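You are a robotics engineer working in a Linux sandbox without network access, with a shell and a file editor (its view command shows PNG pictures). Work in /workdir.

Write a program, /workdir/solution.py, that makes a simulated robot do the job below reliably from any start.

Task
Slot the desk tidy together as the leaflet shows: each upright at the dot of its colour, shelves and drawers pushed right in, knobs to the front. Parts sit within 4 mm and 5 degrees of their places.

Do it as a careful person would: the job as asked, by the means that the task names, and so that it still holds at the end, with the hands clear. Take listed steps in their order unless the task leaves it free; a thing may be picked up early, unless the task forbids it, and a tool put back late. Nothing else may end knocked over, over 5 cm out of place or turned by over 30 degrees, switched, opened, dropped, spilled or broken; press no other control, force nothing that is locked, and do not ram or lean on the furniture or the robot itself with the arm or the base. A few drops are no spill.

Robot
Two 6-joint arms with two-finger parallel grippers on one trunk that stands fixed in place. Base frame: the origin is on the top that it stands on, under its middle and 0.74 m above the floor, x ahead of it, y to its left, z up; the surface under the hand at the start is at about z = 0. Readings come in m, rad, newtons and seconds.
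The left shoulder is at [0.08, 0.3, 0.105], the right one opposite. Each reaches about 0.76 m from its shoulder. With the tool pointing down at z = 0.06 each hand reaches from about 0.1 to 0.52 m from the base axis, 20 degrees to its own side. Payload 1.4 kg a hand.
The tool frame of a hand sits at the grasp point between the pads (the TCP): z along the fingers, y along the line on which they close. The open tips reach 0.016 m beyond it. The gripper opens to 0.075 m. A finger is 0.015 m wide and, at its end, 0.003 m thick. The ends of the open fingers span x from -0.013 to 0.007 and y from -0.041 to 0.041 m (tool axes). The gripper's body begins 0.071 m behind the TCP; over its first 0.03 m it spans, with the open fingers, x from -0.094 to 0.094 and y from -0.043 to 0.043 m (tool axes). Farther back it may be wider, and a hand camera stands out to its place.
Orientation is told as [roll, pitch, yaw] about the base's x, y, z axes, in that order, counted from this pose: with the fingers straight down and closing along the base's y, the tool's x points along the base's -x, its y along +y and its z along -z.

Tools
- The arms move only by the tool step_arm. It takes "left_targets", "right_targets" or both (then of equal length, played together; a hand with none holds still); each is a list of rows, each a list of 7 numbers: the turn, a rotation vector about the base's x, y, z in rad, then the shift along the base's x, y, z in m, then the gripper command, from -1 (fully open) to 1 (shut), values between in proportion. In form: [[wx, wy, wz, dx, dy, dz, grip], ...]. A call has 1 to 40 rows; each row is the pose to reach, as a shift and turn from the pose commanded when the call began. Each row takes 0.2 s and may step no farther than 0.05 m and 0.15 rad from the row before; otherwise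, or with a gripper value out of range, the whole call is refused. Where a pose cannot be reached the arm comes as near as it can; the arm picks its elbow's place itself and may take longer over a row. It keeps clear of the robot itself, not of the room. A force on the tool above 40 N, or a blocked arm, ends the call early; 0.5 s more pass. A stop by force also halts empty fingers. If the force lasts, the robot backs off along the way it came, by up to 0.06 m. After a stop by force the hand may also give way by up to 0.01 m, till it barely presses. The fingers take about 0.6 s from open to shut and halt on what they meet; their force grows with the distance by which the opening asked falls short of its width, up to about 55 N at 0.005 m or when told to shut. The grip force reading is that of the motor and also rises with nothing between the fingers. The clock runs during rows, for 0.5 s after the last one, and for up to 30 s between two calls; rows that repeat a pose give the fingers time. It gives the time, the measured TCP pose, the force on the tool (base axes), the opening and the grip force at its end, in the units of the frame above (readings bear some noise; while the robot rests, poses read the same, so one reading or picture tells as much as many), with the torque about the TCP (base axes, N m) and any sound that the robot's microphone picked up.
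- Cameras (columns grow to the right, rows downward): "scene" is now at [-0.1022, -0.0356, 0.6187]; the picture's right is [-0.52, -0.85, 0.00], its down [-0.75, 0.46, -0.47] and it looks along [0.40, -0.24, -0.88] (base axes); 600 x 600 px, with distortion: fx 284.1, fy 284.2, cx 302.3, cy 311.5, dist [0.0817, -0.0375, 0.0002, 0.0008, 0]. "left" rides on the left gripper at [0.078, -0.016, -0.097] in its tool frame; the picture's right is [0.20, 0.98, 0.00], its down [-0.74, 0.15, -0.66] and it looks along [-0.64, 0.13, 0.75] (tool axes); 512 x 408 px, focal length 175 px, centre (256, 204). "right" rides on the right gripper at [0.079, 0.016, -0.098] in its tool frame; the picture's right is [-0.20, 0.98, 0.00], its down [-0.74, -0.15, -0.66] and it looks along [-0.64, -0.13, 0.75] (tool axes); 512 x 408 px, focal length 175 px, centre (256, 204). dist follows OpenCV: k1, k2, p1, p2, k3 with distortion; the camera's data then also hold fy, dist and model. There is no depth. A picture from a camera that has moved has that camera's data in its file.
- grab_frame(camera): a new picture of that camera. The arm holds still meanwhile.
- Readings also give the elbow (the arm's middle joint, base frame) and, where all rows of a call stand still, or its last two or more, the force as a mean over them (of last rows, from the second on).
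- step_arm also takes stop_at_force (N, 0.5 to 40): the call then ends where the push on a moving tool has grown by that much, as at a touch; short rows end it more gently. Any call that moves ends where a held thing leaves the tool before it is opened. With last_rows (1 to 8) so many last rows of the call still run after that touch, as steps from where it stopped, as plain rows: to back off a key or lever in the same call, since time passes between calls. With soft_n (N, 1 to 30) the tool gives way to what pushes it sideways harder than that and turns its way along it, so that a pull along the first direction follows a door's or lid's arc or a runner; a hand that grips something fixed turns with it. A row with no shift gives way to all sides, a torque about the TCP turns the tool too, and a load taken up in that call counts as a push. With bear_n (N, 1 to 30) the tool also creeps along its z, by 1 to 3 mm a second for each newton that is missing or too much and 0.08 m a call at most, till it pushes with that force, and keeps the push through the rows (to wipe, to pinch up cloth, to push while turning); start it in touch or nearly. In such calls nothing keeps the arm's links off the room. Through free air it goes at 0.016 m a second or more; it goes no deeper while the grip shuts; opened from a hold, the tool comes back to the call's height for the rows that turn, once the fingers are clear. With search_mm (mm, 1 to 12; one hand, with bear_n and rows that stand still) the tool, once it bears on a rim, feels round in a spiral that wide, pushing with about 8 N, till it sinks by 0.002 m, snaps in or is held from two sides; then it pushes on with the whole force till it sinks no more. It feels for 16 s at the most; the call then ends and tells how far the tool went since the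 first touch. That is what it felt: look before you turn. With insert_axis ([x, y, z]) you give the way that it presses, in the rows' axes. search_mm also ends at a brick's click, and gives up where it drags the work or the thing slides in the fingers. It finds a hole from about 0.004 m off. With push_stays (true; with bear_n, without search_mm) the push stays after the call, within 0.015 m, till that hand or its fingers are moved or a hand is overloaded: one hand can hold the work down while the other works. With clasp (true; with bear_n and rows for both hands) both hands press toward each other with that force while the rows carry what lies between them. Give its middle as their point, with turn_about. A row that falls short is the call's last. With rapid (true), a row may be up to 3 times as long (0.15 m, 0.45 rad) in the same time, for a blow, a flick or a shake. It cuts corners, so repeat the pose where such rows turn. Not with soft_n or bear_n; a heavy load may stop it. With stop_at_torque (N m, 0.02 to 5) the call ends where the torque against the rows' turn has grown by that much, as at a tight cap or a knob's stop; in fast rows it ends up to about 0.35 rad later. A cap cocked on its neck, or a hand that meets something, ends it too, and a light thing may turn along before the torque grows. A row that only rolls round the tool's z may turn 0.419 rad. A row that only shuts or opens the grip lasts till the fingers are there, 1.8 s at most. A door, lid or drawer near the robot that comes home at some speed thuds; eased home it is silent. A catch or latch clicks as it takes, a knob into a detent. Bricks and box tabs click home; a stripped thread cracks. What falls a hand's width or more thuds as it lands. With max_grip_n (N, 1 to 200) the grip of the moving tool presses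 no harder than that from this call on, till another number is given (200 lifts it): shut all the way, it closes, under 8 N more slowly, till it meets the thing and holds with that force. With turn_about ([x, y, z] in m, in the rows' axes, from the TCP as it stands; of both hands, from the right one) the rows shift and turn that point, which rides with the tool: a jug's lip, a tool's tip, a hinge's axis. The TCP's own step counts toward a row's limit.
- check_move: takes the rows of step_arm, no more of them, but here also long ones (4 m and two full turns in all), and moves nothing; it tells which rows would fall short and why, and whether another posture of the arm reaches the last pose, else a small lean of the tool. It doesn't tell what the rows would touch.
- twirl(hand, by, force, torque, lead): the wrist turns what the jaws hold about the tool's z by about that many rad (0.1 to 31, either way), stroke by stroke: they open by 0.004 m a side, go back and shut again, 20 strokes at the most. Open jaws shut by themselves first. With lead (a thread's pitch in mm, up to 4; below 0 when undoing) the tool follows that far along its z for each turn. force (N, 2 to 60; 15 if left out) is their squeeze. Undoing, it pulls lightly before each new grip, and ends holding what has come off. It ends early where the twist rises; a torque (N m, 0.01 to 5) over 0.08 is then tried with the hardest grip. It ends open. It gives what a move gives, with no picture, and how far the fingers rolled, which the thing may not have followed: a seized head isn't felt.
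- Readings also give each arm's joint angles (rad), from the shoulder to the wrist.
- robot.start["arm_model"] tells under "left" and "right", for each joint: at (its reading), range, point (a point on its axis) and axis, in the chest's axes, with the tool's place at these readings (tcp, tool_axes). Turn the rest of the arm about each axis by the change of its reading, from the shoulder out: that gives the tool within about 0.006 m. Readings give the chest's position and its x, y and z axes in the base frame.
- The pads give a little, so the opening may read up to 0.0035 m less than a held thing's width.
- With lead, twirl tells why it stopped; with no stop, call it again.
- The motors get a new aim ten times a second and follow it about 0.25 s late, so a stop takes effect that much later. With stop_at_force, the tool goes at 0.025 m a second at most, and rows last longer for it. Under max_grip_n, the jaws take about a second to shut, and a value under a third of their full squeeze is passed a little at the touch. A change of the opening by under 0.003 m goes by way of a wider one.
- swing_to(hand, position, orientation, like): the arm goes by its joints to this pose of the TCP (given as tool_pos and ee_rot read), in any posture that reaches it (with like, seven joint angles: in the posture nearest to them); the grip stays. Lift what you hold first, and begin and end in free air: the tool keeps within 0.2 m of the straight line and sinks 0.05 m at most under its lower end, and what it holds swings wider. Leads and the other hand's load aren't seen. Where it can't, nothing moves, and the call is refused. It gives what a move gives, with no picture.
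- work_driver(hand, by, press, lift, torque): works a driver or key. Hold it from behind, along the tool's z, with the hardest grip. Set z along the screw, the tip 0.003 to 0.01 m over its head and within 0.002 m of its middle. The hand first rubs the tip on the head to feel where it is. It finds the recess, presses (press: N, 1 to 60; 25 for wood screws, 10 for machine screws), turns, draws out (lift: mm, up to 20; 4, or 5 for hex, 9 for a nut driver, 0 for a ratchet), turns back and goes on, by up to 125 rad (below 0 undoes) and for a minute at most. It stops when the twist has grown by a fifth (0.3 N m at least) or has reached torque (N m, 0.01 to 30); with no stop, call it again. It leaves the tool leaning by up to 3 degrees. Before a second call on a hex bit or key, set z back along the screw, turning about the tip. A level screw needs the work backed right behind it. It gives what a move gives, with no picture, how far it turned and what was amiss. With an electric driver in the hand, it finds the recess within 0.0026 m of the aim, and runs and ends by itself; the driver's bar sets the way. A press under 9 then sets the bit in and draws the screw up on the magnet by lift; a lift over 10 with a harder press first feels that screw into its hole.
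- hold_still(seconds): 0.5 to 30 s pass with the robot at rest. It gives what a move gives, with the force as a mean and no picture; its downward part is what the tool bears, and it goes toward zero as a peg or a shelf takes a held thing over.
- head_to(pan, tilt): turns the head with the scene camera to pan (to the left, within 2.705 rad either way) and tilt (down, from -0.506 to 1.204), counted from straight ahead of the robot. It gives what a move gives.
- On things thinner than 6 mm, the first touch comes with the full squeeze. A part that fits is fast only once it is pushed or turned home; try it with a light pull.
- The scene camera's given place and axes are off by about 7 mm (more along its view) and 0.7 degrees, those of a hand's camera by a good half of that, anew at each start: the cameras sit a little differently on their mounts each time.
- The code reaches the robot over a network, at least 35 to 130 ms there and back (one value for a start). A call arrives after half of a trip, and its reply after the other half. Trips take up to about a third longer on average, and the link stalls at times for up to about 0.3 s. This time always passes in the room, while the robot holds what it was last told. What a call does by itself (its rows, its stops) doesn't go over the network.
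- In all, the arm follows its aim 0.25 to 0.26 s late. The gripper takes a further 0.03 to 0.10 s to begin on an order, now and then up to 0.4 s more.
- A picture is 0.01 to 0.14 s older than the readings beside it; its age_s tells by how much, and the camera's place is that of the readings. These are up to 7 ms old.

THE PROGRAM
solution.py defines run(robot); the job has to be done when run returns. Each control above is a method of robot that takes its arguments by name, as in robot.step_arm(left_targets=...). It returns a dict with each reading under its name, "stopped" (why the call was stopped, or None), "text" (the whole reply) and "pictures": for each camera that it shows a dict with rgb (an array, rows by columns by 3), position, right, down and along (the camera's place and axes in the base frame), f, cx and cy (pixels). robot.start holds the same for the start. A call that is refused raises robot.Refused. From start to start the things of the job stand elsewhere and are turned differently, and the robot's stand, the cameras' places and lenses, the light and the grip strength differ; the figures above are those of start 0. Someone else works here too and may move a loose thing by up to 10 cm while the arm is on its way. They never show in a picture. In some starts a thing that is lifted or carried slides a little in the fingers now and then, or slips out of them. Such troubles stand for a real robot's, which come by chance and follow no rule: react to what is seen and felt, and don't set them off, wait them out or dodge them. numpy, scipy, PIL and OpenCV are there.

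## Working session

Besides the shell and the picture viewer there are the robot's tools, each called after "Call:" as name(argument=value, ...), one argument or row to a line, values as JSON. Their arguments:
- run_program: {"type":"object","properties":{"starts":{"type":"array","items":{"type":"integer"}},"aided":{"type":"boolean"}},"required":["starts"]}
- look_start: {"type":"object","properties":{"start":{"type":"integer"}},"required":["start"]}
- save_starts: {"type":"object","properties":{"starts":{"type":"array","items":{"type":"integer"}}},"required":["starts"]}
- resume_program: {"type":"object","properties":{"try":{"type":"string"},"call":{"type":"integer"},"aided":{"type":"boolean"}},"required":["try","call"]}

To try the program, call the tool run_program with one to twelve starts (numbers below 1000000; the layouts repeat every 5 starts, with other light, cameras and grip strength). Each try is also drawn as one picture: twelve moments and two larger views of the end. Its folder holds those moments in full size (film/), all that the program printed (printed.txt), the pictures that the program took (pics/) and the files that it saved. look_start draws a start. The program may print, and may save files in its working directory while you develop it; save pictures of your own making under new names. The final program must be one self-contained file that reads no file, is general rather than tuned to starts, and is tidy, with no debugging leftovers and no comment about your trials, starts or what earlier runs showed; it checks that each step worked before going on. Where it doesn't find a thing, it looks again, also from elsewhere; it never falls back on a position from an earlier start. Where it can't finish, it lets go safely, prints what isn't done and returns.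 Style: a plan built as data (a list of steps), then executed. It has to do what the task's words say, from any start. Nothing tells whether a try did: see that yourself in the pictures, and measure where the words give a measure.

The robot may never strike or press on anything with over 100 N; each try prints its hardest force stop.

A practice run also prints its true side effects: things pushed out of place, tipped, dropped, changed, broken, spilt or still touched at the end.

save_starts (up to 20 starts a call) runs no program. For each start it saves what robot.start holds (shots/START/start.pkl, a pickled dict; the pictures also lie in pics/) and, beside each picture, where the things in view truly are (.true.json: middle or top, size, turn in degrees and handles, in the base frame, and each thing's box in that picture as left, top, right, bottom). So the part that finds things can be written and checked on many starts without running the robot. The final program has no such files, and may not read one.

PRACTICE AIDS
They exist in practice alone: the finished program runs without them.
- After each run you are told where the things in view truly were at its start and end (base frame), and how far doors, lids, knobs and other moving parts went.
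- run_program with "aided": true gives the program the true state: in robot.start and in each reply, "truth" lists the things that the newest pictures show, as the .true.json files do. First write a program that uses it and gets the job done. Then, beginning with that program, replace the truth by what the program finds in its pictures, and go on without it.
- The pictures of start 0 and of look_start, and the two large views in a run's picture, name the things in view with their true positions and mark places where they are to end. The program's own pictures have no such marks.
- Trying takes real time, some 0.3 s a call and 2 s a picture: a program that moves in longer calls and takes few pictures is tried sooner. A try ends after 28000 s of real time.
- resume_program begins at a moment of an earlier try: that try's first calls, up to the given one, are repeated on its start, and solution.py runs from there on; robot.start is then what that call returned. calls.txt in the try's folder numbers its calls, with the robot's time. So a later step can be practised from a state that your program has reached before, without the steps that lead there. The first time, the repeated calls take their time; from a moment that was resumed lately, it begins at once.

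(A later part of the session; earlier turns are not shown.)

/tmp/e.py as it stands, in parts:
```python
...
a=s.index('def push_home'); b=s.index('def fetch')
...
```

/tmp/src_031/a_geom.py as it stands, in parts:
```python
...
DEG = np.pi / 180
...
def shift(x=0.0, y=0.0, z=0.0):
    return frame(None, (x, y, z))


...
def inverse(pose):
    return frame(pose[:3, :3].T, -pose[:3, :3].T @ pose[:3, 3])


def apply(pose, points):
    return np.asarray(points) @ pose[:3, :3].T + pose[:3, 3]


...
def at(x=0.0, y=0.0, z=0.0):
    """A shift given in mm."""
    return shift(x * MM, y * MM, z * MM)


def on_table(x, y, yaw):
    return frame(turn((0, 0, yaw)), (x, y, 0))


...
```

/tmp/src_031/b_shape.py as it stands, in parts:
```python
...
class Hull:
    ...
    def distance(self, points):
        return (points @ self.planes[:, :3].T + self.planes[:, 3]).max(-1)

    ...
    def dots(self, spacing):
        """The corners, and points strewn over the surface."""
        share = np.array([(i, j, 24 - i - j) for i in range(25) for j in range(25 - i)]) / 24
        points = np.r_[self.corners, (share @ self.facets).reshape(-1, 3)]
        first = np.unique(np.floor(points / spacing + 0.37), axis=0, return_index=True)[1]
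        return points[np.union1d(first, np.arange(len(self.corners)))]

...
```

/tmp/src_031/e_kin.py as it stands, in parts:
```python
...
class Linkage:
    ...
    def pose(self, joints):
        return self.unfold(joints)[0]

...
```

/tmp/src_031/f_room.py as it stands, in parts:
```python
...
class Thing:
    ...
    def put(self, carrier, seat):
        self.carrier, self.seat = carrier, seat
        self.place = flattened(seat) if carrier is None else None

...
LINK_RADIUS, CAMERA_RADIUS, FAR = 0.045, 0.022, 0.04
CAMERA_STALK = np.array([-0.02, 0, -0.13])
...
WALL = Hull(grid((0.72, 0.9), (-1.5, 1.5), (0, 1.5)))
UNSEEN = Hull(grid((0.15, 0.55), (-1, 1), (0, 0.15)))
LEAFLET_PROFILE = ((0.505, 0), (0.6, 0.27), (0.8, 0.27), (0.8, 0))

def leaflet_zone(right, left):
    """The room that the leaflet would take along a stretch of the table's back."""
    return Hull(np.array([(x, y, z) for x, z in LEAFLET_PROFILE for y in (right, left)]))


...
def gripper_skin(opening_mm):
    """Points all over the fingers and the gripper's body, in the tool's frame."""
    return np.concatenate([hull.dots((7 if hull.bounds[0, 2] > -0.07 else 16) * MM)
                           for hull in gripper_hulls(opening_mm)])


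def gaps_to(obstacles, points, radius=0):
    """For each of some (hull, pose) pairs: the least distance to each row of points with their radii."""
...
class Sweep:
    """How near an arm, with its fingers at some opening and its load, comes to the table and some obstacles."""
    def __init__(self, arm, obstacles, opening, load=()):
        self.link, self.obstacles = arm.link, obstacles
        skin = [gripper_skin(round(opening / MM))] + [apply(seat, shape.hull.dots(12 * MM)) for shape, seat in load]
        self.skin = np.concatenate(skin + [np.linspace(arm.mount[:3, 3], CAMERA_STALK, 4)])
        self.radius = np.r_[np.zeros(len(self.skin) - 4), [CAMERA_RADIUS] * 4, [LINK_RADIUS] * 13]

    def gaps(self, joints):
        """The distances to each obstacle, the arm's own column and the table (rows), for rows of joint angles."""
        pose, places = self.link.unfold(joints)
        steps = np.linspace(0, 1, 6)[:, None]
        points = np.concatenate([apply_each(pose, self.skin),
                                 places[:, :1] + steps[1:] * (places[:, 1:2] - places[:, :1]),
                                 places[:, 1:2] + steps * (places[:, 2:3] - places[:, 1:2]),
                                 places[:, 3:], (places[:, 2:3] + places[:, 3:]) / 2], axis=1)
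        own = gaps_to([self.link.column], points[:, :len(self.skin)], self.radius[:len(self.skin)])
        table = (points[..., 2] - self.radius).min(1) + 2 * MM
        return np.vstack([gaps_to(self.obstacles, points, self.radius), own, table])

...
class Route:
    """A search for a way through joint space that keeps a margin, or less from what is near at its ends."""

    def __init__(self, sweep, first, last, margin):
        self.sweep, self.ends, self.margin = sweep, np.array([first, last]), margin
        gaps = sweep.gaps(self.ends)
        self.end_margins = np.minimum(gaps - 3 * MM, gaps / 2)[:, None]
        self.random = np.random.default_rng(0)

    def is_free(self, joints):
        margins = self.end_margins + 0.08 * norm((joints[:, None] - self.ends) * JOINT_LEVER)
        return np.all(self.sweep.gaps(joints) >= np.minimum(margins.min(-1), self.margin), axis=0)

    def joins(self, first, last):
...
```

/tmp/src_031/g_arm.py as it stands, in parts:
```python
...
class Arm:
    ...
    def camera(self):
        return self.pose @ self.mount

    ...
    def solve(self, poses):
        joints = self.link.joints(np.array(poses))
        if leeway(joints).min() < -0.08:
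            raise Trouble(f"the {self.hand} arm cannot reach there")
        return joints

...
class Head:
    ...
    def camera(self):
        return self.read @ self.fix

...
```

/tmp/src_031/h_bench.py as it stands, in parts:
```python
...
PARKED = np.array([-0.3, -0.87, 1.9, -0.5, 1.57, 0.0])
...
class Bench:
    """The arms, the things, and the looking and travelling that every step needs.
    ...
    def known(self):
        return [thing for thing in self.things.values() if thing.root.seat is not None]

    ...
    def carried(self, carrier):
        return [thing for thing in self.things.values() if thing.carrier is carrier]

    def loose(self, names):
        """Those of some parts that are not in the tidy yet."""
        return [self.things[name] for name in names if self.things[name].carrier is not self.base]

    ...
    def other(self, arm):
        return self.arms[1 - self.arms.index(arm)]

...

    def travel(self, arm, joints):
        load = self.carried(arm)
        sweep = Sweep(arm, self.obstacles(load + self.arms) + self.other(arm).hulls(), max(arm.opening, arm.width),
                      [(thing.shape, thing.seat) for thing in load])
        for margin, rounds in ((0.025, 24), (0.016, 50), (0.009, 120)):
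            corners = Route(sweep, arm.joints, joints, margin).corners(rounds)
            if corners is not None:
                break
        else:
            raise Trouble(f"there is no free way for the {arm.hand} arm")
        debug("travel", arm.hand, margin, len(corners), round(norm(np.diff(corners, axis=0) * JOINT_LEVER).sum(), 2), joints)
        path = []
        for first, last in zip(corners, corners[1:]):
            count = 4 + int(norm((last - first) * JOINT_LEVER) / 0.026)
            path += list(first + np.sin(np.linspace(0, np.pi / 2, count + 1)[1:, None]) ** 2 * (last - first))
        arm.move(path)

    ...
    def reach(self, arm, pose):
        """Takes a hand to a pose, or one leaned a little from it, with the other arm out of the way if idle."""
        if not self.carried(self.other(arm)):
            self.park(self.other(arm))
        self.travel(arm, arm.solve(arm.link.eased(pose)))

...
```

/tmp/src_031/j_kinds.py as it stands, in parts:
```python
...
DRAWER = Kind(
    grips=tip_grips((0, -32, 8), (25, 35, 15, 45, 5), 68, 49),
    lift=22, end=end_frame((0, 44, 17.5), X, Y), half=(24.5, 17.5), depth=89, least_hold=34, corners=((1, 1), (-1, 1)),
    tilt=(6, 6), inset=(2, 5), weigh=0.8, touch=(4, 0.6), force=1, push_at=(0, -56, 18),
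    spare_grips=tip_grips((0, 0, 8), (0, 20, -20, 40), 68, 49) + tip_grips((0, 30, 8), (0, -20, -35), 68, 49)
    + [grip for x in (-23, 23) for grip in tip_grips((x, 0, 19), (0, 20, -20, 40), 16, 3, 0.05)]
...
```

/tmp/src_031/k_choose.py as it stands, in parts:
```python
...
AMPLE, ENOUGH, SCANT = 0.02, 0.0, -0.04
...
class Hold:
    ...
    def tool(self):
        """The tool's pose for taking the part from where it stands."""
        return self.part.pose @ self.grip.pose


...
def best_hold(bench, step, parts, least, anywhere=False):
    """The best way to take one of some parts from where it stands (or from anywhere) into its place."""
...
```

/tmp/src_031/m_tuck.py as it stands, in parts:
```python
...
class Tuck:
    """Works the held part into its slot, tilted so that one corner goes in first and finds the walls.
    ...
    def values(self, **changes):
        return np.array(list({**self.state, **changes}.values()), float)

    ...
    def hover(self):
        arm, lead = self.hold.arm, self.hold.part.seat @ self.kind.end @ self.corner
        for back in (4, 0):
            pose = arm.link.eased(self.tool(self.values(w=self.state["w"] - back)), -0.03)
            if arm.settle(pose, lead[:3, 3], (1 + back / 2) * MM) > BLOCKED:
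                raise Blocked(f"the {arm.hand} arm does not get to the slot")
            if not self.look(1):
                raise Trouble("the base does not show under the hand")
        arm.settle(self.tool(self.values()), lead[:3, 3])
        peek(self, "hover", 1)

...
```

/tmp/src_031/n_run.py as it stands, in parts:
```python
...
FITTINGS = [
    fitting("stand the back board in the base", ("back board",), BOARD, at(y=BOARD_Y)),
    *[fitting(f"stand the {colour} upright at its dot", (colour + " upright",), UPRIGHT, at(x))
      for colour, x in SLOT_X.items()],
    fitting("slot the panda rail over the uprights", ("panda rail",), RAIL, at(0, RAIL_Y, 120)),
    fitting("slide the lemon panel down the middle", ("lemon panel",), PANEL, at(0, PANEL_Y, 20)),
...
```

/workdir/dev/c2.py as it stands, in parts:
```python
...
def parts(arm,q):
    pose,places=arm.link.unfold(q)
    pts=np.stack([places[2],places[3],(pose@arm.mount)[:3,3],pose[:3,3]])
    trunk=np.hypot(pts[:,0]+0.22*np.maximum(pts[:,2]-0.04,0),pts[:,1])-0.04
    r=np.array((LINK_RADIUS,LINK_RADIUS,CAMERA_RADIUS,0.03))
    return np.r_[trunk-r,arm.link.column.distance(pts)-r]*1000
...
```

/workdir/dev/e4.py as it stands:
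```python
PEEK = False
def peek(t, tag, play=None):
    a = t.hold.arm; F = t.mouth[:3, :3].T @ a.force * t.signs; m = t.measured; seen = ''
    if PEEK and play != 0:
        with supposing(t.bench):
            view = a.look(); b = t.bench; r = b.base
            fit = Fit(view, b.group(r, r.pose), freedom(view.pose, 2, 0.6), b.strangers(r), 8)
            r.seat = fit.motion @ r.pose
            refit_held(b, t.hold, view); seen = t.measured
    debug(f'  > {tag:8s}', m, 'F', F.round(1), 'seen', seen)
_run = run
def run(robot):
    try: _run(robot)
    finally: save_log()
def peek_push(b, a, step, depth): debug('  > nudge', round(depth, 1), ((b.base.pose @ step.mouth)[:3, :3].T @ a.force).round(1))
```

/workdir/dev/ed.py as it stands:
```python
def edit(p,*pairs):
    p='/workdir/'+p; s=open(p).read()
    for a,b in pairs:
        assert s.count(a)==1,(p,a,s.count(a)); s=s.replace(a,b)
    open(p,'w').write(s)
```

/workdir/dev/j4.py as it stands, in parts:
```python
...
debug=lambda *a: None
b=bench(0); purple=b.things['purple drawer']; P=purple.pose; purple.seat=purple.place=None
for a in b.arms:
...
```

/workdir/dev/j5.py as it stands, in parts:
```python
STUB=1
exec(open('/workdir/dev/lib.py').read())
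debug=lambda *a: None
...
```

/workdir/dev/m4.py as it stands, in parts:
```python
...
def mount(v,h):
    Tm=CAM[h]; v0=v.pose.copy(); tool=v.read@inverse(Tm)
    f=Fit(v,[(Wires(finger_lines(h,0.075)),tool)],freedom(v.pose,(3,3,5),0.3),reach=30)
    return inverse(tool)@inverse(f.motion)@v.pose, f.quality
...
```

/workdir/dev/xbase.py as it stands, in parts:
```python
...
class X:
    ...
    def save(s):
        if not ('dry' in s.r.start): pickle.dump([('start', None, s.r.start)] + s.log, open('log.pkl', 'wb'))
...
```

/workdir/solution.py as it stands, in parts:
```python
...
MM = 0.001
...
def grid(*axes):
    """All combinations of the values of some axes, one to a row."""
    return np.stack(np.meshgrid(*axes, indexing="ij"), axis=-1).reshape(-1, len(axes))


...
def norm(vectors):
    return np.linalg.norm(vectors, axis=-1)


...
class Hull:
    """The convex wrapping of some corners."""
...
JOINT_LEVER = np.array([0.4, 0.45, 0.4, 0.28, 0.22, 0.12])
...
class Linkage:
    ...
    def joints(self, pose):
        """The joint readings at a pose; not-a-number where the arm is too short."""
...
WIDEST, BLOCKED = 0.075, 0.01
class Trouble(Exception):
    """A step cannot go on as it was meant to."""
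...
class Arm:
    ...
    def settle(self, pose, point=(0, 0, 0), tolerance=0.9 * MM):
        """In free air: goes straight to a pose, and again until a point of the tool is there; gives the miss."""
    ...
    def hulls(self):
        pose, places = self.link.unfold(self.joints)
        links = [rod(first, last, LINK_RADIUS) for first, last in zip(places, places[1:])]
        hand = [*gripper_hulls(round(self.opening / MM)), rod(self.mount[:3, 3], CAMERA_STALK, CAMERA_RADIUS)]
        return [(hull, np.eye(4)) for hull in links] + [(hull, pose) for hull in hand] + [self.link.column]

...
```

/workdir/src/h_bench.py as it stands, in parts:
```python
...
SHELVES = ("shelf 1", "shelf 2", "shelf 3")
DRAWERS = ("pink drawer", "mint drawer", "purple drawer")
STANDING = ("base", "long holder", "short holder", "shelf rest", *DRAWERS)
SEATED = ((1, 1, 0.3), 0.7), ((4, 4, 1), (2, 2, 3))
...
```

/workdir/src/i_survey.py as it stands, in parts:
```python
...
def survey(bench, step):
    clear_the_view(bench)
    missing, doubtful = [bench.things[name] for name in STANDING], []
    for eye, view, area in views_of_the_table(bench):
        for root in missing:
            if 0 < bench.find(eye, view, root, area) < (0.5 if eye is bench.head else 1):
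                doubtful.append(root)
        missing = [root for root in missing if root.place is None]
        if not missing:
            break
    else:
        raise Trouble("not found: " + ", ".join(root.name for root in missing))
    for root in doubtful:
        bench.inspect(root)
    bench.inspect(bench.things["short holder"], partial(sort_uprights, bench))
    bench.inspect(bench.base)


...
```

```bash
cd /workdir && dev/build.sh dev/e4.py >/dev/null && cp solution.py /tmp/dev_032.py && cp /tmp/solution_032.py solution.py && cat dev/lib.py | head -40 && cat dev/build.sh
```

```text
import glob,pickle,sys,time
for f in sorted(glob.glob('/workdir/src/[a-y]_*.py')): exec(compile(open(f).read(),f,'exec'))
np.set_printoptions(precision=3,suppress=True,linewidth=170)
def load(run): return pickle.load(open(glob.glob(f'/workdir/runs/{run}*/log.pkl')[0],'rb'))
def draw(view,bodies,others=(),s=3,box=None,rot=True,pad=15,gain=1.0):
    o=Outline(view,bodies,others,2)
    im=np.clip(view.rgb[...,::-1]*gain,0,255).astype(np.uint8)
    if box is None:
        box=[0,0,*view.size] if not o.count else [*np.maximum(o.pixels.min(0)-pad,0).astype(int),*np.minimum(o.pixels.max(0)+pad,view.size).astype(int)]
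    c=cv2.resize(im[box[1]:box[3],box[0]:box[2]],None,fx=s,fy=s,interpolation=cv2.INTER_CUBIC)
    if o.count:
        m,_=o.support(np.zeros(o.count),0.8)
        for p,k in zip(o.pixels,m):
            q=((p-box[:2]+0.5)*s-0.5)*8
            cv2.circle(c,(int(q[0]),int(q[1])),8,(0,255,0) if k>0.4 else (0,0,255),-1,cv2.LINE_AA,3)
    return c[::-1,::-1].copy() if rot else c
def show(ims,cols=2,out='/workdir/v/a.png',maxw=1600):
    h=max(i.shape[0] for i in ims); w=max(i.shape[1] for i in ims)
    ims=[cv2.copyMakeBorder(i,0,h-i.shape[0],0,w-i.shape[1],0) for i in ims]
    while len(ims)%cols: ims.append(np.zeros_like(ims[0]))
    im=np.vstack([np.hstack(ims[i:i+cols]) for i in range(0,len(ims),cols)])
    k=min(1,maxw/im.shape[1],maxw/im.shape[0])
    if k<1: im=cv2.resize(im,None,fx=k,fy=k,interpolation=cv2.INTER_AREA)
    cv2.imwrite(out,im)
def tw(T): t=pose_twist(T); return np.round(np.r_[t[:3]/MM,t[3:]/DEG],2)
exec(open('/workdir/dev/prelude.py').read())
class FakeRobot: start=pickle.load(open('/workdir/shots/3/start.pkl','rb'))
_b=None
def shapes():
    global _b
    if _b is None: _b={k:t.shape for k,t in Bench(FakeRobot).things.items()}
    return _b
def entry(e):
    v=View.__new__(View); v.rgb=(e['rgb'] if e['rgb'].ndim==3 else cv2.imdecode(e['rgb'],1)).astype(np.float32)
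    for k in ('focal','centre','dist','read','pose'): setattr(v,k,e[k].copy())
    v.size=np.array(v.rgb.shape[1::-1]); v.blind=np.unpackbits(e['blind']).reshape(v.rgb.shape[:2]).astype(bool)
    S=shapes()
    return v,[(S[n],p) for n,p in e["bodies"] if n in S],[(S[n],p) for n,p in e["others"] if n in S]
import json
def picture(path):
#!/bin/bash
cd /workdir; cat src/[a-y]_*.py dev/prelude.py "$@" > solution.py
```

```bash
cd /workdir && python3 - <<'EOF'
from PIL import Image
fs=['761_scene','766_right','772_right','775_right']
ims=[Image.open(f'/workdir/runs/032_start146/pics/{f}.png').convert('RGB') for f in fs]
ims[0]=ims[0].crop((40,180,480,480)).resize((880,600))
for k in (1,2,3): ims[k]=ims[k].crop((60,100,420,340)).resize((880,586))
o=Image.new('RGB',(1760,1200))
for k,i in enumerate(ims): o.paste(i,(880*(k%2),600*(k//2)))
o.save('/workdir/v/a.png')
EOF
```

```text
(no output)
```

View /workdir/v/a.png

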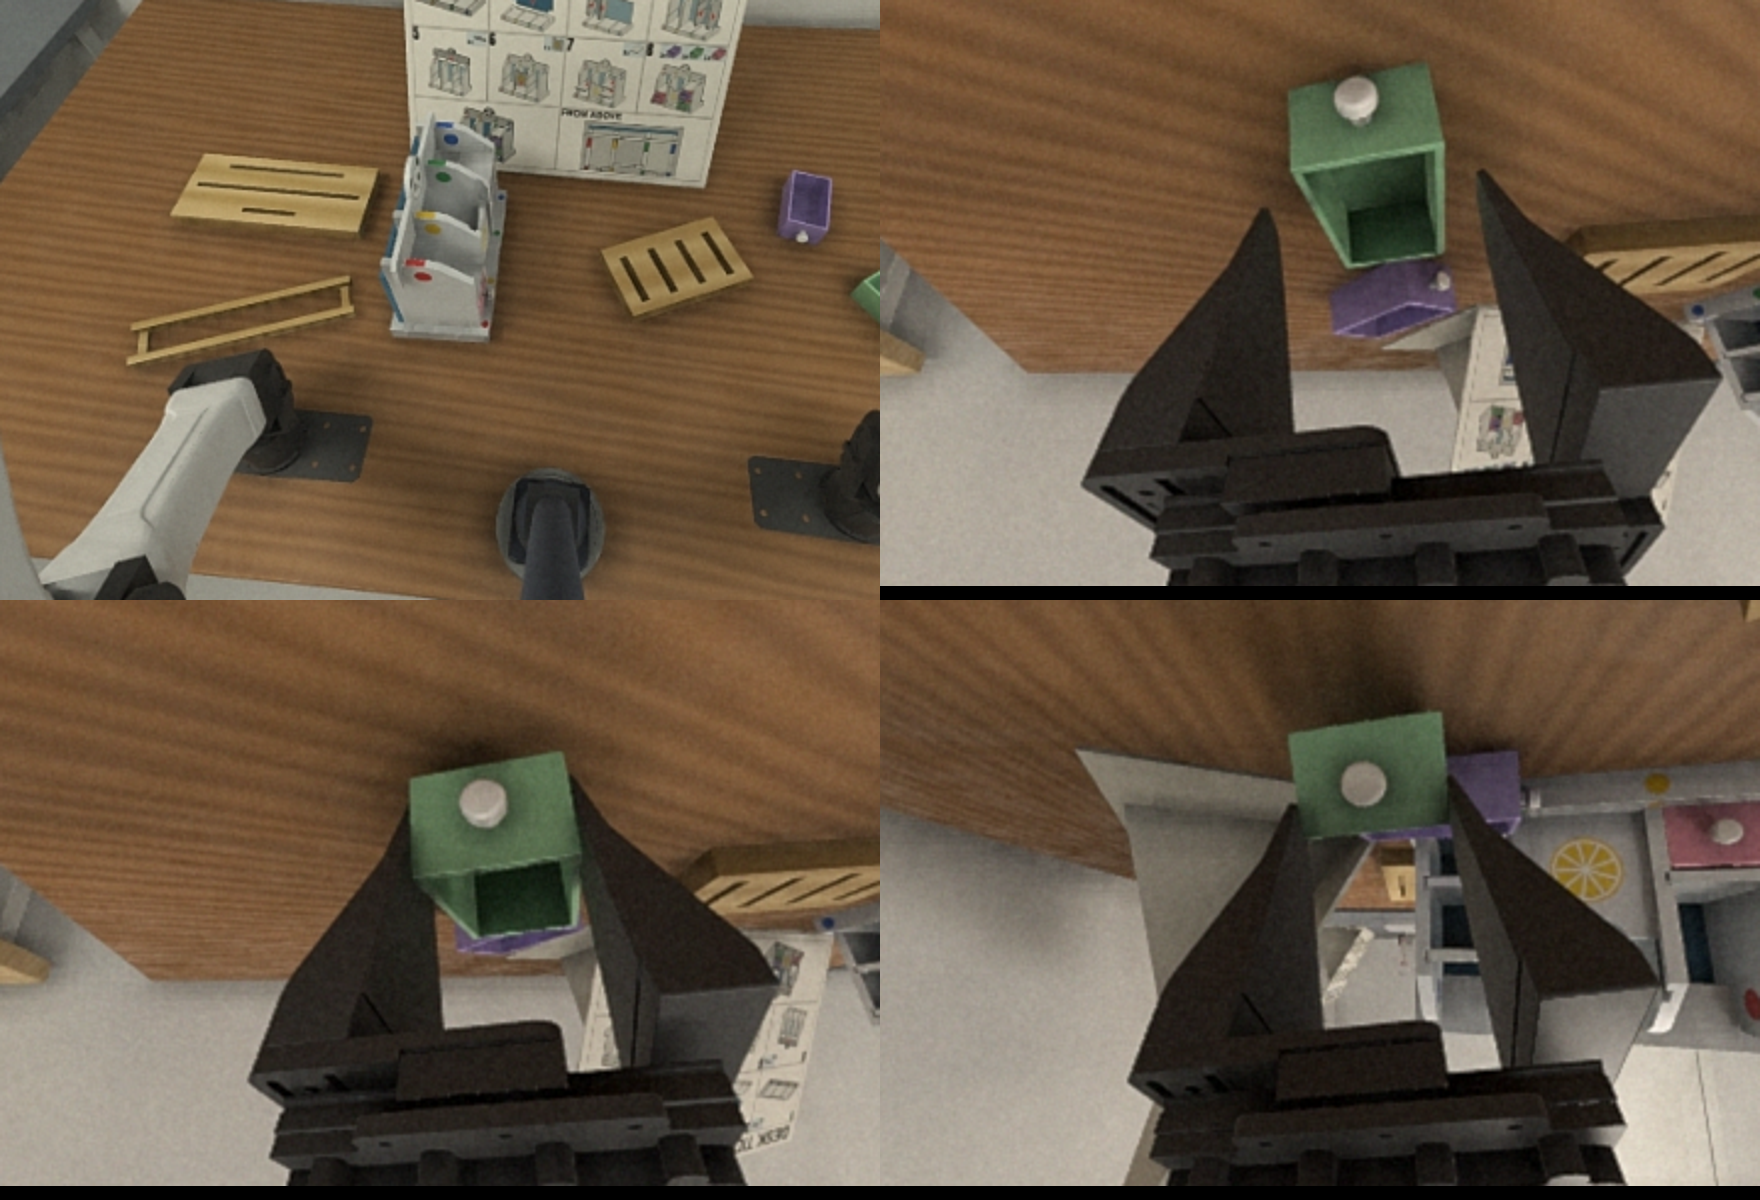

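```bash
cd /workdir && cat > dev/q1.py <<'EOF'
STUB=1
exec(open('/workdir/dev/lib.py').read())
debug=lambda *a: None
b=Bench(FakeRobot); T=b.things
def stand(n,x,y,w): T[n].put(None,on_table(x,y,w*DEG)@shift(y=0.006*('drawer' in n)))
stand('base',.298,.142,1); stand('long holder',.383,.402,-91); stand('short holder',.318,-.13,-65); stand('shelf rest',.194,.38,-69)
stand('mint drawer',.276,-.393,-54); stand('purple drawer',.416,-.303,-103)
for st in FITTINGS[:-2]: b.loose(st.parts)[0].put(b.base,st.home) if st.parts[0]!='pink drawer' else T['pink drawer'].put(b.base,st.home)
b.zones=[leaflet_zone(-0.25,0.3)]
for a in b.arms: a.joints=PARKED.copy()
step=FITTINGS[-2]
hold=best_hold(b,step,[T['mint drawer']],ENOUGH); print(hold.arm.hand,[g is hold.grip for g in DRAWER.grips])
arm=hold.arm; arm.joints=arm.solve(at(z=22)@hold.tool); arm.opening=.049; arm.width=0
T['mint drawer'].put(arm,inverse(hold.grip.pose)); b.hold=hold
print(arm.camera[:3,3],arm.camera[:3,2])
paths=[]; arm.move=lambda p: paths.append(np.array(p))
for corner in DRAWER.corners:
    t=Tuck(b,step,corner,0)
    b.reach(arm,t.tool(t.values(w=t.state['w']-12)))
    P=arm.link.pose(paths[-1]); print(len(P))
    for p in P[::2]:
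        D=p@T['mint drawer'].seat; c=apply(D,T['mint drawer'].shape.hull.dots(.01))
        print((p[:3,3]*1000).round(),'low',round(c[:,2].min()*1000),'maxx',round(c[:,0].max()*1000),'to purple',round(T['purple drawer'].shape.hull.distance(apply(inverse(T['purple drawer'].pose),c)).min()*1000),'nose',(apply(D,[0,.044,0])*1000).round())
EOF
python3 dev/q1.py
```

```text
right [True, False, False, False, False]
[ 0.15 -0.46  0.1 ] [ 0.81  0.42 -0.41]
37
[ 253. -415.   47.] low 24 maxx 335 to purple 65 nose [ 320. -366.   25.]
[ 280. -435.   70.] low 44 maxx 362 to purple 56 nose [ 346. -385.   51.]
[ 314. -460.  111.] low 80 maxx 396 to purple 71 nose [ 380. -408.   94.]
[ 336. -475.  144.] low 112 maxx 416 to purple 83 nose [ 401. -421.  128.]
[ 339. -476.  149.] low 117 maxx 419 to purple 86 nose [ 404. -422.  133.]
[ 347. -469.  148.] low 116 maxx 426 to purple 85 nose [ 410. -413.  132.]
[ 361. -454.  145.] low 113 maxx 438 to purple 82 nose [ 422. -395.  130.]
[ 379. -430.  141.] low 109 maxx 453 to purple 76 nose [ 436. -368.  126.]
[ 400. -398.  134.] low 103 maxx 470 to purple 69 nose [ 451. -330.  121.]
[ 420. -356.  126.] low 96 maxx 484 to purple 61 nose [ 464. -284.  113.]
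[ 435. -307.  116.] low 86 maxx 493 to purple 51 nose [ 472. -231.  104.]
[ 443. -253.  104.] low 76 maxx 494 to purple 41 nose [ 472. -173.   92.]
[ 443. -197.   91.] low 64 maxx 486 to purple 68 nose [ 463. -114.   80.]
[ 435. -144.   78.] low 52 maxx 471 to purple 117 nose [446. -60.  66.]
[421. -97.  66.] low 40 maxx 449 to purple 160 nose [425. -12.  53.]
[404. -59.  55.] low 30 maxx 430 to purple 193 nose [402.  26.  42.]
[389. -31.  46.] low 22 maxx 414 to purple 216 nose [382.  53.  33.]
[378. -15.  40.] low 17 maxx 403 to purple 230 nose [369.  69.  27.]
[374.  -9.  39.] low 16 maxx 399 to purple 234 nose [364.  75.  25.]
36
[ 253. -415.   47.] low 24 maxx 335 to purple 65 nose [ 320. -366.   25.]
[ 280. -435.   70.] low 44 maxx 362 to purple 56 nose [ 346. -385.   50.]
[ 314. -460.  110.] low 80 maxx 396 to purple 71 nose [ 380. -408.   93.]
[ 335. -475.  144.] low 112 maxx 416 to purple 83 nose [ 401. -422.  128.]
[ 339. -476.  149.] low 117 maxx 419 to purple 85 nose [ 404. -422.  133.]
[ 347. -468.  147.] low 115 maxx 426 to purple 84 nose [ 411. -413.  132.]
[ 361. -451.  143.] low 112 maxx 439 to purple 81 nose [ 423. -394.  129.]
[ 380. -426.  138.] low 106 maxx 455 to purple 74 nose [ 438. -364.  125.]
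[ 400. -390.  130.] low 99 maxx 473 to purple 64 nose [ 454. -325.  118.]
[ 419. -345.  121.] low 91 maxx 487 to purple 56 nose [ 467. -275.  110.]
[ 432. -293.  110.] low 81 maxx 495 to purple 46 nose [ 474. -219.   99.]
[ 436. -236.   98.] low 69 maxx 494 to purple 42 nose [ 472. -158.   87.]
[ 432. -178.   84.] low 58 maxx 484 to purple 83 nose [461. -98.  74.]
[ 420. -126.   72.] low 46 maxx 466 to purple 132 nose [442. -44.  60.]
[402. -81.  60.] low 35 maxx 443 to purple 172 nose [419.   3.  48.]
[384. -46.  50.] low 26 maxx 421 to purple 201 nose [397.  38.  37.]
[370. -23.  43.] low 20 maxx 403 to purple 221 nose [379.  62.  29.]
[361. -11.  39.] low 16 maxx 393 to purple 230 nose [369.  73.  25.]
```

```bash
cd /workdir && cp -r src /tmp/src_032 && cd dev && cat > p_tmp.py <<'EOF'
from ed import edit
edit('src/f_room.py',
('''UNSEEN = Hull(grid((0.15, 0.55), (-1, 1), (0, 0.15)))
''','''TABLE_TOP = Hull(grid((-0.5, 1), (-1.5, 1.5), (-0.5, 0)))
UNSEEN = Hull(grid((0.15, 0.55), (-1, 1), (0, 0.15)))
'''),
('''    """A search for a way through joint space that keeps a margin, or less from what is near at its ends."""

    def __init__(self, sweep, first, last, margin):
        self.sweep, self.ends, self.margin = sweep, np.array([first, last]), margin
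''','''    """A search for a way through joint space that keeps a margin.

    From what is near at its ends it keeps less at first, drawing away at some slope.
    """

    def __init__(self, sweep, first, last, margin, slope):
        self.sweep, self.ends, self.margin, self.slope = sweep, np.array([first, last]), margin, slope
'''),
('''self.end_margins + 0.08 * norm(''','''self.end_margins + self.slope * norm('''))
edit('src/h_bench.py',
('''    def travel(self, arm, joints):
        load = self.carried(arm)
        sweep = Sweep(arm, self.obstacles(load + self.arms) + self.other(arm).hulls(), max(arm.opening, arm.width),
                      [(thing.shape, thing.seat) for thing in load])
        for margin, rounds in ((0.025, 24), (0.016, 50), (0.009, 120)):
            corners = Route(sweep, arm.joints, joints, margin).corners(rounds)
            if corners is not None:
                break
        else:
            raise Trouble(f"there is no free way for the {arm.hand} arm")
        debug("travel", arm.hand, margin, len(corners), round(norm(np.diff(corners, axis=0) * JOINT_LEVER).sum(), 2), joints)
        path = []
''','''    def free_way(self, arm, joints):
        """The corners of a way to some joint angles. A load goes high if it can, as it may swing in the fingers."""
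        load = self.carried(arm)
        obstacles = self.obstacles(load + self.arms) + self.other(arm).hulls()
        below = [(TABLE_TOP, np.eye(4))] + [thing.obstacle for thing in self.known() if thing not in load]
        raised = [(hull, at(z=35) @ pose) for hull, pose in below]
        searches = [(raised, 0.025, 0.2, 24), (raised, 0.02, 0.08, 24)] if load else []
        searches += [([], 0.025, 0.08, 24), ([], 0.016, 0.08, 50), ([], 0.009, 0.08, 120)]
        for more, margin, slope, rounds in searches:
            sweep = Sweep(arm, obstacles + more, max(arm.opening, arm.width), [(part.shape, part.seat) for part in load])
            corners = Route(sweep, arm.joints, joints, margin, slope).corners(rounds)
            if corners is not None:
                debug("travel", arm.hand, [part.name for part in load], bool(more), margin, slope, len(corners), round(norm(np.diff(corners, axis=0) * JOINT_LEVER).sum(), 2), joints)
                return corners
        raise Trouble(f"there is no free way for the {arm.hand} arm")

    def travel(self, arm, joints):
        corners, path = self.free_way(arm, joints), []
'''))
edit('src/m_tuck.py',
('''            if arm.settle(pose, lead[:3, 3], (1 + back / 2) * MM) > BLOCKED:
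''','''            over_table = Sweep(arm, [], arm.opening).gaps(arm.solve([pose]))[-1, 0]
            debug("over table", round(over_table / MM))
            if over_table < 3 * MM or arm.settle(pose, lead[:3, 3], (1 + back / 2) * MM) > BLOCKED:
'''))
EOF
python3 p_tmp.py; cd ..; grep -n "Route(" src/*.py; dev/build.sh dev/e4.py; (time dev/stubs.sh) 2>&1 | cut -c1-150; for n in 0 6 2 3 4; do echo "== $n"; grep -E "travel.*\['" /tmp/s$n.txt | awk '{$1=""; print}' | cut -c1-70 ; grep "over table" /tmp/s$n.txt | awk '{print $NF}' | sort -n | head -1; done; cp /tmp/solution_032.py solution.py
```

```text
src/h_bench.py:157:            corners = Route(sweep, arm.joints, joints, margin, slope).corners(rounds)
--- 0: poses tried 1
  32.4 base pose [ 310.   -371.22   -0.     -0.     -0.   -172.5 ] 0.011 [0.22 0.23 0.23 0.25 0.16 0.22 0.23 0.25 0.17 0.16 0.25 0.09 0.07]
 635.6 route failed 0.02 [[-0. -0.]] [11, 336] [ 0.92 -0.06  2.18  1.01  1.57  1.36] [1.01 0.6  1.35 1.2  1.57 1.45]
 768.8 route failed 0.025 [[-0.02 -0.02]] [333, 8] [-1.35  0.03  2.13  0.7   1.24 -0.83] [0.45 0.24 1.92 1.12 2.1  1.82]
 976.8 route failed 0.025 [[-0.02  0.01]] [2, 338] [-0.88  1.07  0.53  1.28  1.22 -0.92] [ 0.62 -0.37  2.28  1.33  2.    1.99]
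The desk tidy is together.
cpu 83.82997131347656 sim 1117.0000000000014 looks 149 calls 409
--- 6: poses tried 1
  41.0 base pose [355.   104.84  -0.     0.     0.   -75.  ] 0.018 [0.16 0.1  0.2  0.23 0.23 0.14 0.14 0.16 0.16 0.16 0.13 0.24 0.25]
 557.6 route failed 0.02 [[-0.   -0.01]] [2, 354] [-0.11 -0.06  2.19  1.01  1.57  0.25] [-0.15  0.44  1.56  1.14  1.57 -0.13]
 714.4 route failed 0.025 [[-0.01 -0.01]] [6, 267] [-0.46  0.18  2.01  1.21  1.6  -0.09] [-0.14  0.7   1.22  1.46  1.6  -0.12]
 714.4 route failed 0.02 [[-0.01 -0.01]] [6, 333] [-0.46  0.18  2.01  1.21  1.6  -0.09] [-0.14  0.7   1.22  1.46  1.6  -0.12]
The desk tidy is together.
cpu 66.20167565345764 sim 1201.8000000000025 looks 154 calls 436
--- 2: poses tried 1
  42.0 base pose [370.    72.84  -0.     0.     0.   -90.  ] 0.03 [0.12 0.14 0.1  0.21 0.2  0.09 0.13 0.21 0.21 0.21 0.08 0.1  0.22]
 639.4 route failed 0.02 [[-0. -0.]] [2, 5] [-0.27  0.05  2.08  1.01  1.57 -0.19] [-0.56  0.15  1.96  1.03  1.57 -0.48]
 663.0 route failed 0.025 [[-0.01  0.01]] [1, 330] [-0.99 -0.43  2.48  0.81  1.23 -0.85] [1.24 0.1  1.82 1.02 2.1  1.18]
 663.0 route failed 0.02 [[-0.01  0.01]] [21, 348] [-0.99 -0.43  2.48  0.81  1.23 -0.85] [1.24 0.1  1.82 1.02 2.1  1.18]
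The desk tidy is together.
cpu 70.25068640708923 sim 1128.6000000000026 looks 159 calls 427
--- 3: poses tried 2
  41.8 base pose [265.   156.89  -0.     0.     0.   -15.  ] 0.029 [0.18 0.12 0.13 0.23 0.23 0.19 0.2  0.08 0.08 0.08 0.13 0.16 0.25]
 602.6 route failed 0.02 [[-0.   -0.01]] [2, 318] [-0.14  0.02  2.11  1.01  1.57  0.08] [1.04 0.59 1.33 1.22 1.57 1.33]
 725.2 route failed 0.025 [[-0.   -0.01]] [2, 300] [-0.47  0.05  2.08  1.01  1.57 -0.24] [1.04 0.59 1.33 1.22 1.57 1.33]
 725.2 route failed 0.02 [[-0.   -0.01]] [2, 368] [-0.47  0.05  2.08  1.01  1.57 -0.24] [1.04 0.59 1.33 1.22 1.57 1.33]
The desk tidy is together.
cpu 62.74856734275818 sim 1196.8000000000025 looks 164 calls 450
--- 4: poses tried 1
  43.4 base pose [310.    89.13   0.     0.     0.     0.  ] 0.031 [0.22 0.23 0.11 0.21 0.1  0.23 0.25 0.08 0.08 0.08 0.16 0.22 0.25]
 638.4 route failed 0.02 [[-0.01 -0.01]] [5, 335] [-0.23  0.11  2.09  1.18  1.68 -0.41] [1.14 0.66 1.29 1.2  1.31 1.53]
 763.6 route failed 0.025 [[-0.   -0.01]] [2, 292] [-0.6   0.07  2.06  1.02  1.57 -0.79] [1.25 0.65 1.23 1.26 1.57 1.63]
 763.6 route failed 0.02 [[-0.   -0.01]] [2, 318] [-0.6   0.07  2.06  1.02  1.57 -0.79] [1.25 0.65 1.23 1.26 1.57 1.63]
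The desk tidy is together.
cpu 63.71153378486633 sim 1194.0000000000027 looks 159 calls 439

real	3m21.474s
user	5m40.933s
sys	0m2.397s
== 0
 travel right ['base'] True 0.02 0.08 3 0.26 [-0.53 0.23 1.95 1.12 1.3
 travel right ['back board'] True 0.025 0.2 4 0.74 [-0.73 -0.27 2.07 0
 travel right ['red upright'] True 0.02 0.08 4 0.7 [0.13 0.09 1.64 1.2
 travel right ['yellow upright'] True 0.025 0.2 6 0.88 [-0.05 -0.14 1.
 travel right ['green upright'] True 0.025 0.2 4 0.72 [-0.12 -0.42 2.0
 travel right ['blue upright'] True 0.02 0.08 8 1.02 [-0.24 -0.64 2.12
 travel right ['panda rail'] True 0.025 0.2 4 0.76 [-0.54 -0.14 1.63 1
 travel right ['lemon panel'] True 0.02 0.08 4 0.45 [-0.16 -0.18 1.72 
 travel right ['shelf 3'] False 0.025 0.08 2 0.53 [0.46 0.28 1.78 1.28
 travel left ['shelf 2'] True 0.025 0.2 8 0.3 [1.01 0.6 1.35 1.2 1.57 
 travel right ['shelf 2'] True 0.02 0.08 4 0.4 [ 0.53 -0.26 2.29 1.26 
 travel left ['shelf 1'] False 0.025 0.08 2 0.45 [1.01 0.6 1.35 1.2 1.
 travel right ['shelf 1'] True 0.025 0.2 5 0.37 [ 0.36 -0.36 2.17 1.37
 travel right ['pink drawer'] True 0.02 0.08 6 1.01 [0.45 0.24 1.92 1.
 travel right ['mint drawer'] True 0.025 0.2 4 1.22 [ 0.61 -0.34 2.44 
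 travel right ['purple drawer'] True 0.02 0.08 4 1.41 [ 0.62 -0.37 2.2
24
== 6
 travel left ['base'] True 0.025 0.2 3 0.25 [0.5 0.45 1.57 1.12 1.57 0
 travel left ['back board'] True 0.025 0.2 4 0.45 [ 0.59 0.4 1.33 1.29
 travel right ['red upright'] True 0.025 0.2 6 0.81 [1.32 0.48 1.39 0.
 travel right ['yellow upright'] True 0.025 0.2 5 0.77 [1.25 0.27 1.69
 travel right ['green upright'] True 0.025 0.2 3 0.33 [1.04 0.14 1.71 
 travel right ['blue upright'] True 0.025 0.2 4 0.33 [0.84 0.13 1.64 0
 travel left ['panda rail'] True 0.02 0.08 5 0.52 [ 0.56 0.27 1.18 1.4
 travel left ['lemon panel'] True 0.02 0.08 4 0.65 [ 0.64 0.19 1.29 1.
 travel left ['shelf 1'] False 0.025 0.08 6 1.19 [ 1.02 -0.26 2.29 0.9
 travel left ['shelf 3'] False 0.025 0.08 3 0.35 [-0.15 0.44 1.56 1.14
 travel left ['shelf 3'] True 0.025 0.2 4 1.26 [1.14 0.25 1.78 1.04 1.
 travel left ['shelf 2'] False 0.025 0.08 3 0.43 [-0.14 0.7 1.22 1.46 
 travel left ['shelf 2'] True 0.025 0.2 5 0.92 [1.04 0.26 1.59 1.24 1.
 travel right ['pink drawer'] True 0.025 0.2 4 0.31 [0.65 0.29 1.93 1.
 travel left ['pink drawer'] True 0.025 0.2 4 0.58 [ 1.15 -0.18 2.34 0
 travel right ['mint drawer'] True 0.025 0.2 5 1.11 [1.16 0.08 2.12 0.
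 travel right ['purple drawer'] True 0.025 0.2 6 0.69 [1.16 0.03 1.99 
24
== 2
 travel left ['base'] True 0.025 0.2 5 0.35 [0.57 0.6 1.35 1.19 1.57 0
 travel left ['back board'] True 0.025 0.2 4 0.39 [ 0.58 0.4 1.33 1.17
 travel left ['red upright'] True 0.02 0.08 5 0.9 [ 0.85 -0.44 2.33 0.
 travel right ['yellow upright'] True 0.02 0.08 5 0.78 [1.14 0.44 1.3 
 travel left ['green upright'] True 0.025 0.2 3 0.37 [1.04 0.16 1.65 0
 travel right ['blue upright'] True 0.025 0.2 3 0.39 [0.87 0.06 1.7 0.
 travel left ['panda rail'] True 0.02 0.08 4 0.62 [ 0.53 0.29 1.16 1.3
 travel left ['lemon panel'] True 0.02 0.08 5 0.61 [ 0.65 0.26 1.3 1.4
 travel left ['shelf 1'] True 0.02 0.08 7 1.2 [ 1.01 -0.38 2.42 0.78 2
 travel left ['shelf 3'] False 0.025 0.08 3 0.35 [-0.04 0.53 1.43 1.18
 travel left ['shelf 3'] True 0.025 0.2 6 0.92 [1.24 0.13 1.97 0.84 2.
 travel left ['shelf 2'] False 0.025 0.08 2 0.14 [-0.56 0.15 1.96 1.03
 travel left ['shelf 2'] False 0.025 0.08 4 1.16 [1.24 0.1 1.82 1.02 2
 travel right ['pink drawer'] True 0.025 0.2 5 0.43 [0.21 0.42 1.74 1.
 travel left ['pink drawer'] True 0.025 0.2 7 0.7 [ 1. -0.28 2.43 0.73
 travel right ['mint drawer'] True 0.025 0.2 3 0.24 [-0.37 0.45 1.71 1
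 travel right ['mint drawer'] True 0.025 0.2 7 0.79 [1.22 0.16 2.02 0.
 travel right ['purple drawer'] True 0.025 0.2 5 0.69 [1.13 0.18 1.78 
24
== 3
 travel left ['base'] True 0.025 0.2 4 0.24 [ 0.45 -0.08 2.21 1.01 1.5
 travel left ['back board'] True 0.025 0.2 5 0.53 [0.3 0.04 1.79 1.36 
 travel right ['red upright'] True 0.02 0.08 4 0.79 [ 1.29 -0.1 2.34 -
 travel right ['yellow upright'] True 0.025 0.2 6 0.64 [ 1.12 0.35 1.3
 travel right ['green upright'] True 0.025 0.2 3 0.47 [ 0.92 0.25 1.59
 travel right ['blue upright'] True 0.025 0.2 3 0.61 [ 0.79 0.37 1.43 
 travel left ['panda rail'] True 0.02 0.08 5 0.54 [ 0.42 -0.19 1.66 1.
 travel left ['lemon panel'] True 0.02 0.08 6 0.79 [ 0.75 -0.09 1.59 1
 travel left ['shelf 1'] True 0.02 0.08 7 1.33 [1.42 0.58 1.35 1.28 2.
 travel right ['shelf 1'] True 0.025 0.2 3 0.31 [ 1.27 0.11 1.98 0.67 
 travel left ['shelf 3'] False 0.025 0.08 4 0.81 [1.04 0.59 1.33 1.22 
 travel right ['shelf 3'] True 0.025 0.2 5 0.4 [ 0.88 0.23 1.83 0.73 1
 travel left ['shelf 2'] False 0.025 0.08 4 0.82 [1.04 0.59 1.33 1.22 
 travel right ['shelf 2'] True 0.025 0.2 3 0.41 [ 0.84 0.06 1.89 0.68 
 travel right ['pink drawer'] True 0.025 0.2 3 0.24 [-0.19 0.45 1.71 1
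 travel right ['pink drawer'] True 0.025 0.2 6 0.67 [ 1.23 0.02 2.2 0.
 travel right ['mint drawer'] True 0.025 0.2 3 0.32 [ 0.13 0.36 1.83 1
 travel right ['mint drawer'] True 0.025 0.2 4 0.65 [ 0.82 0.18 2.02 0
 travel right ['purple drawer'] True 0.025 0.2 3 0.25 [ 0.82 0.13 1.9 
24
== 4
 travel right ['base'] True 0.02 0.08 4 0.36 [ 1.01 0.76 1.06 1.14 1.4
 travel left ['back board'] True 0.025 0.2 3 0.59 [0.44 0.2 1.61 1.33 
 travel right ['red upright'] True 0.02 0.08 4 0.58 [ 1. 0.15 1.6 0.96
 travel right ['yellow upright'] True 0.02 0.08 4 0.73 [ 0.93 0.53 1.0
 travel right ['green upright'] True 0.025 0.2 4 0.9 [ 0.67 0.38 1.37 
 travel right ['blue upright'] True 0.025 0.2 4 1.02 [ 0.59 0.63 1. 1.
 travel left ['panda rail'] True 0.02 0.08 4 0.73 [ 0.67 -0.13 1.64 1.
 travel left ['lemon panel'] False 0.025 0.08 3 0.71 [0.86 0.14 1.39 1
 travel left ['shelf 3'] False 0.025 0.08 4 0.94 [1.05 0.72 1.31 1.19 
 travel right ['shelf 3'] True 0.025 0.2 4 0.6 [ 0.86 -0.01 2.09 0.76 
 travel left ['shelf 2'] False 0.025 0.08 4 0.93 [1.14 0.66 1.29 1.2 1
 travel right ['shelf 2'] True 0.025 0.2 4 0.8 [ 0.59 0.38 1.62 0.92 1
 travel left ['shelf 1'] False 0.025 0.08 3 1.09 [1.25 0.65 1.23 1.26 
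 travel right ['shelf 1'] True 0.025 0.2 4 0.77 [ 0.59 0.36 1.47 1.09 
 travel right ['pink drawer'] True 0.025 0.2 4 0.24 [-0.22 0.46 1.7 1.
 travel right ['pink drawer'] True 0.025 0.2 3 0.42 [ 0.77 -0.03 2.23 
 travel right ['mint drawer'] True 0.025 0.2 4 0.68 [ 0.52 0.38 1.73 0
 travel right ['purple drawer'] True 0.025 0.2 3 0.24 [ 0.52 0.35 1.6 
24
```

```bash
cd /workdir && cp /tmp/src_032/f_room.py /tmp/src_032/h_bench.py src/ && cd dev && cat > p_tmp.py <<'EOF'
from ed import edit
edit('src/f_room.py',
('''        skin = [gripper_skin(round(opening / MM))] + [apply(seat, shape.hull.dots(12 * MM)) for shape, seat in load]
        self.skin = np.concatenate(skin + [np.linspace(arm.mount[:3, 3], CAMERA_STALK, 4)])
        self.radius = np.r_[np.zeros(len(self.skin) - 4), [CAMERA_RADIUS] * 4, [LINK_RADIUS] * 13]

    def gaps(self, joints):
        """The distances to each obstacle, the arm's own column and the table (rows), for rows of joint angles."""
''','''        dots = [apply(seat, shape.hull.dots(12 * MM)) for shape, seat in load]
        self.load_count, stalk = sum(map(len, dots)), np.linspace(arm.mount[:3, 3], CAMERA_STALK, 4)
        self.skin = np.concatenate([*dots, *dots, gripper_skin(round(opening / MM)), stalk])
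        self.radius = np.r_[np.zeros(len(self.skin) - 4), [CAMERA_RADIUS] * 4, [LINK_RADIUS] * 13]

    def gaps(self, joints, droop=0):
        """The distances to each obstacle, the arm's own column and the table (rows), for rows of joint angles.

        The load counts twice: as it is held, and hanging lower by some droop.
        """
'''),
('''        own = gaps_to([self.link.column]''','''        points[:, :self.load_count, 2] -= np.reshape(droop, (-1, 1))
        own = gaps_to([self.link.column]'''),
('''    """A search for a way through joint space that keeps a margin, or less from what is near at its ends."""

    def __init__(self, sweep, first, last, margin):
        self.sweep, self.ends, self.margin = sweep, np.array([first, last]), margin
''','''    """A search for a way through joint space that keeps a margin, or less from what is near at its ends.

    Away from the ends it leaves room for a load to droop, as it does when it swings or slides in the fingers.
    """

    def __init__(self, sweep, first, last, margin, droop):
        self.sweep, self.ends, self.margin, self.droop = sweep, np.array([first, last]), margin, droop
'''),
('''        margins = self.end_margins + 0.08 * norm((joints[:, None] - self.ends) * JOINT_LEVER)
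        return np.all(self.sweep.gaps(joints) >= np.minimum(margins.min(-1), self.margin), axis=0)
''','''        away = norm((joints[:, None] - self.ends) * JOINT_LEVER)
        margins = np.minimum((self.end_margins + 0.08 * away).min(-1), self.margin)
        return np.all(self.sweep.gaps(joints, np.clip(0.2 * away.min(-1) - 0.008, 0, self.droop)) >= margins, axis=0)
'''))
edit('src/h_bench.py',
('''        for margin, rounds in ((0.025, 24), (0.016, 50), (0.009, 120)):
            corners = Route(sweep, arm.joints, joints, margin).corners(rounds)
''','''        searches = [(0.025, 0.04, 30)] * bool(load) + [(0.025, 0, 24), (0.016, 0, 50), (0.009, 0, 120)]
        for margin, droop, rounds in searches:
            corners = Route(sweep, arm.joints, joints, margin, droop).corners(rounds)
'''),
('''debug("travel", arm.hand, margin, len(corners)''','''debug("travel", arm.hand, [part.name for part in load], droop, margin, len(corners)'''))
EOF
python3 p_tmp.py; cd ..; dev/build.sh dev/e4.py; python3 dev/q1.py | awk 'NR<3 || NR%2' | cut -c1-100 | head -16; (time dev/stubs.sh) 2>&1 | cut -c1-150 | grep -v "base pose"; for n in 0 6 2 3 4; do echo "== $n: $(grep -E "travel.*\['" /tmp/s$n.txt | grep -c '\] 0.04 ') high"; grep -E "travel.*\['" /tmp/s$n.txt | grep -v '\] 0.04 '| awk '{$1=""; print}' | cut -c1-70 ; done; cp /tmp/solution_032.py solution.py
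```

```text
right [True, False, False, False, False]
[ 0.15 -0.46  0.1 ] [ 0.81  0.42 -0.41]
37
[ 265. -417.   58.] low 34 maxx 346 to purple 58 nose [ 331. -369.   35.]
[ 321. -425.  112.] low 85 maxx 403 to purple 50 nose [ 388. -376.   90.]
[ 377. -412.  181.] low 151 maxx 460 to purple 116 nose [ 445. -363.  164.]
[ 397. -401.  213.] low 182 maxx 480 to purple 147 nose [ 466. -351.  199.]
[ 413. -374.  202.] low 171 maxx 493 to purple 136 nose [ 477. -319.  187.]
[ 443. -294.  169.] low 139 maxx 512 to purple 104 nose [ 492. -225.  154.]
[ 447. -178.  120.] low 93 maxx 497 to purple 87 nose [474. -98. 106.]
[415. -73.  72.] low 48 maxx 444 to purple 182 nose [420.  11.  58.]
[380. -16.  43.] low 19 maxx 405 to purple 228 nose [371.  68.  29.]
34
[ 275. -415.   64.] low 39 maxx 357 to purple 50 nose [ 341. -365.   43.]
[ 350. -401.  139.] low 108 maxx 429 to purple 74 nose [ 413. -344.  126.]
[ 383. -380.  188.] low 156 maxx 459 to purple 121 nose [ 443. -319.  181.]
--- 0: poses tried 1
 284.0 route failed 0.025 [[0.01 0.01]] [430, 65] [-0.74  0.31  1.35  1.32  1.43 -0.73] [-0.24 -0.64  2.12  1.42  1.83  1.18]
The desk tidy is together.
cpu 31.10787296295166 sim 1108.0000000000007 looks 149 calls 410
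--- 6: poses tried 1
The desk tidy is together.
cpu 27.137141942977905 sim 1186.4000000000026 looks 154 calls 435
--- 2: poses tried 1
The desk tidy is together.
cpu 26.87947702407837 sim 1117.0000000000027 looks 159 calls 425
--- 3: poses tried 2
The desk tidy is together.
cpu 28.137365579605103 sim 1184.6000000000024 looks 164 calls 447
--- 4: poses tried 1
The desk tidy is together.
cpu 28.958376169204712 sim 1189.4000000000026 looks 159 calls 439

real	1m23.956s
user	2m21.832s
sys	0m0.963s
== 0: 15 high
 travel right ['blue upright'] 0 0.025 4 0.9 [-0.24 -0.64 2.12 1.42 1.
== 6: 17 high
== 2: 18 high
== 3: 19 high
== 4: 18 high
```

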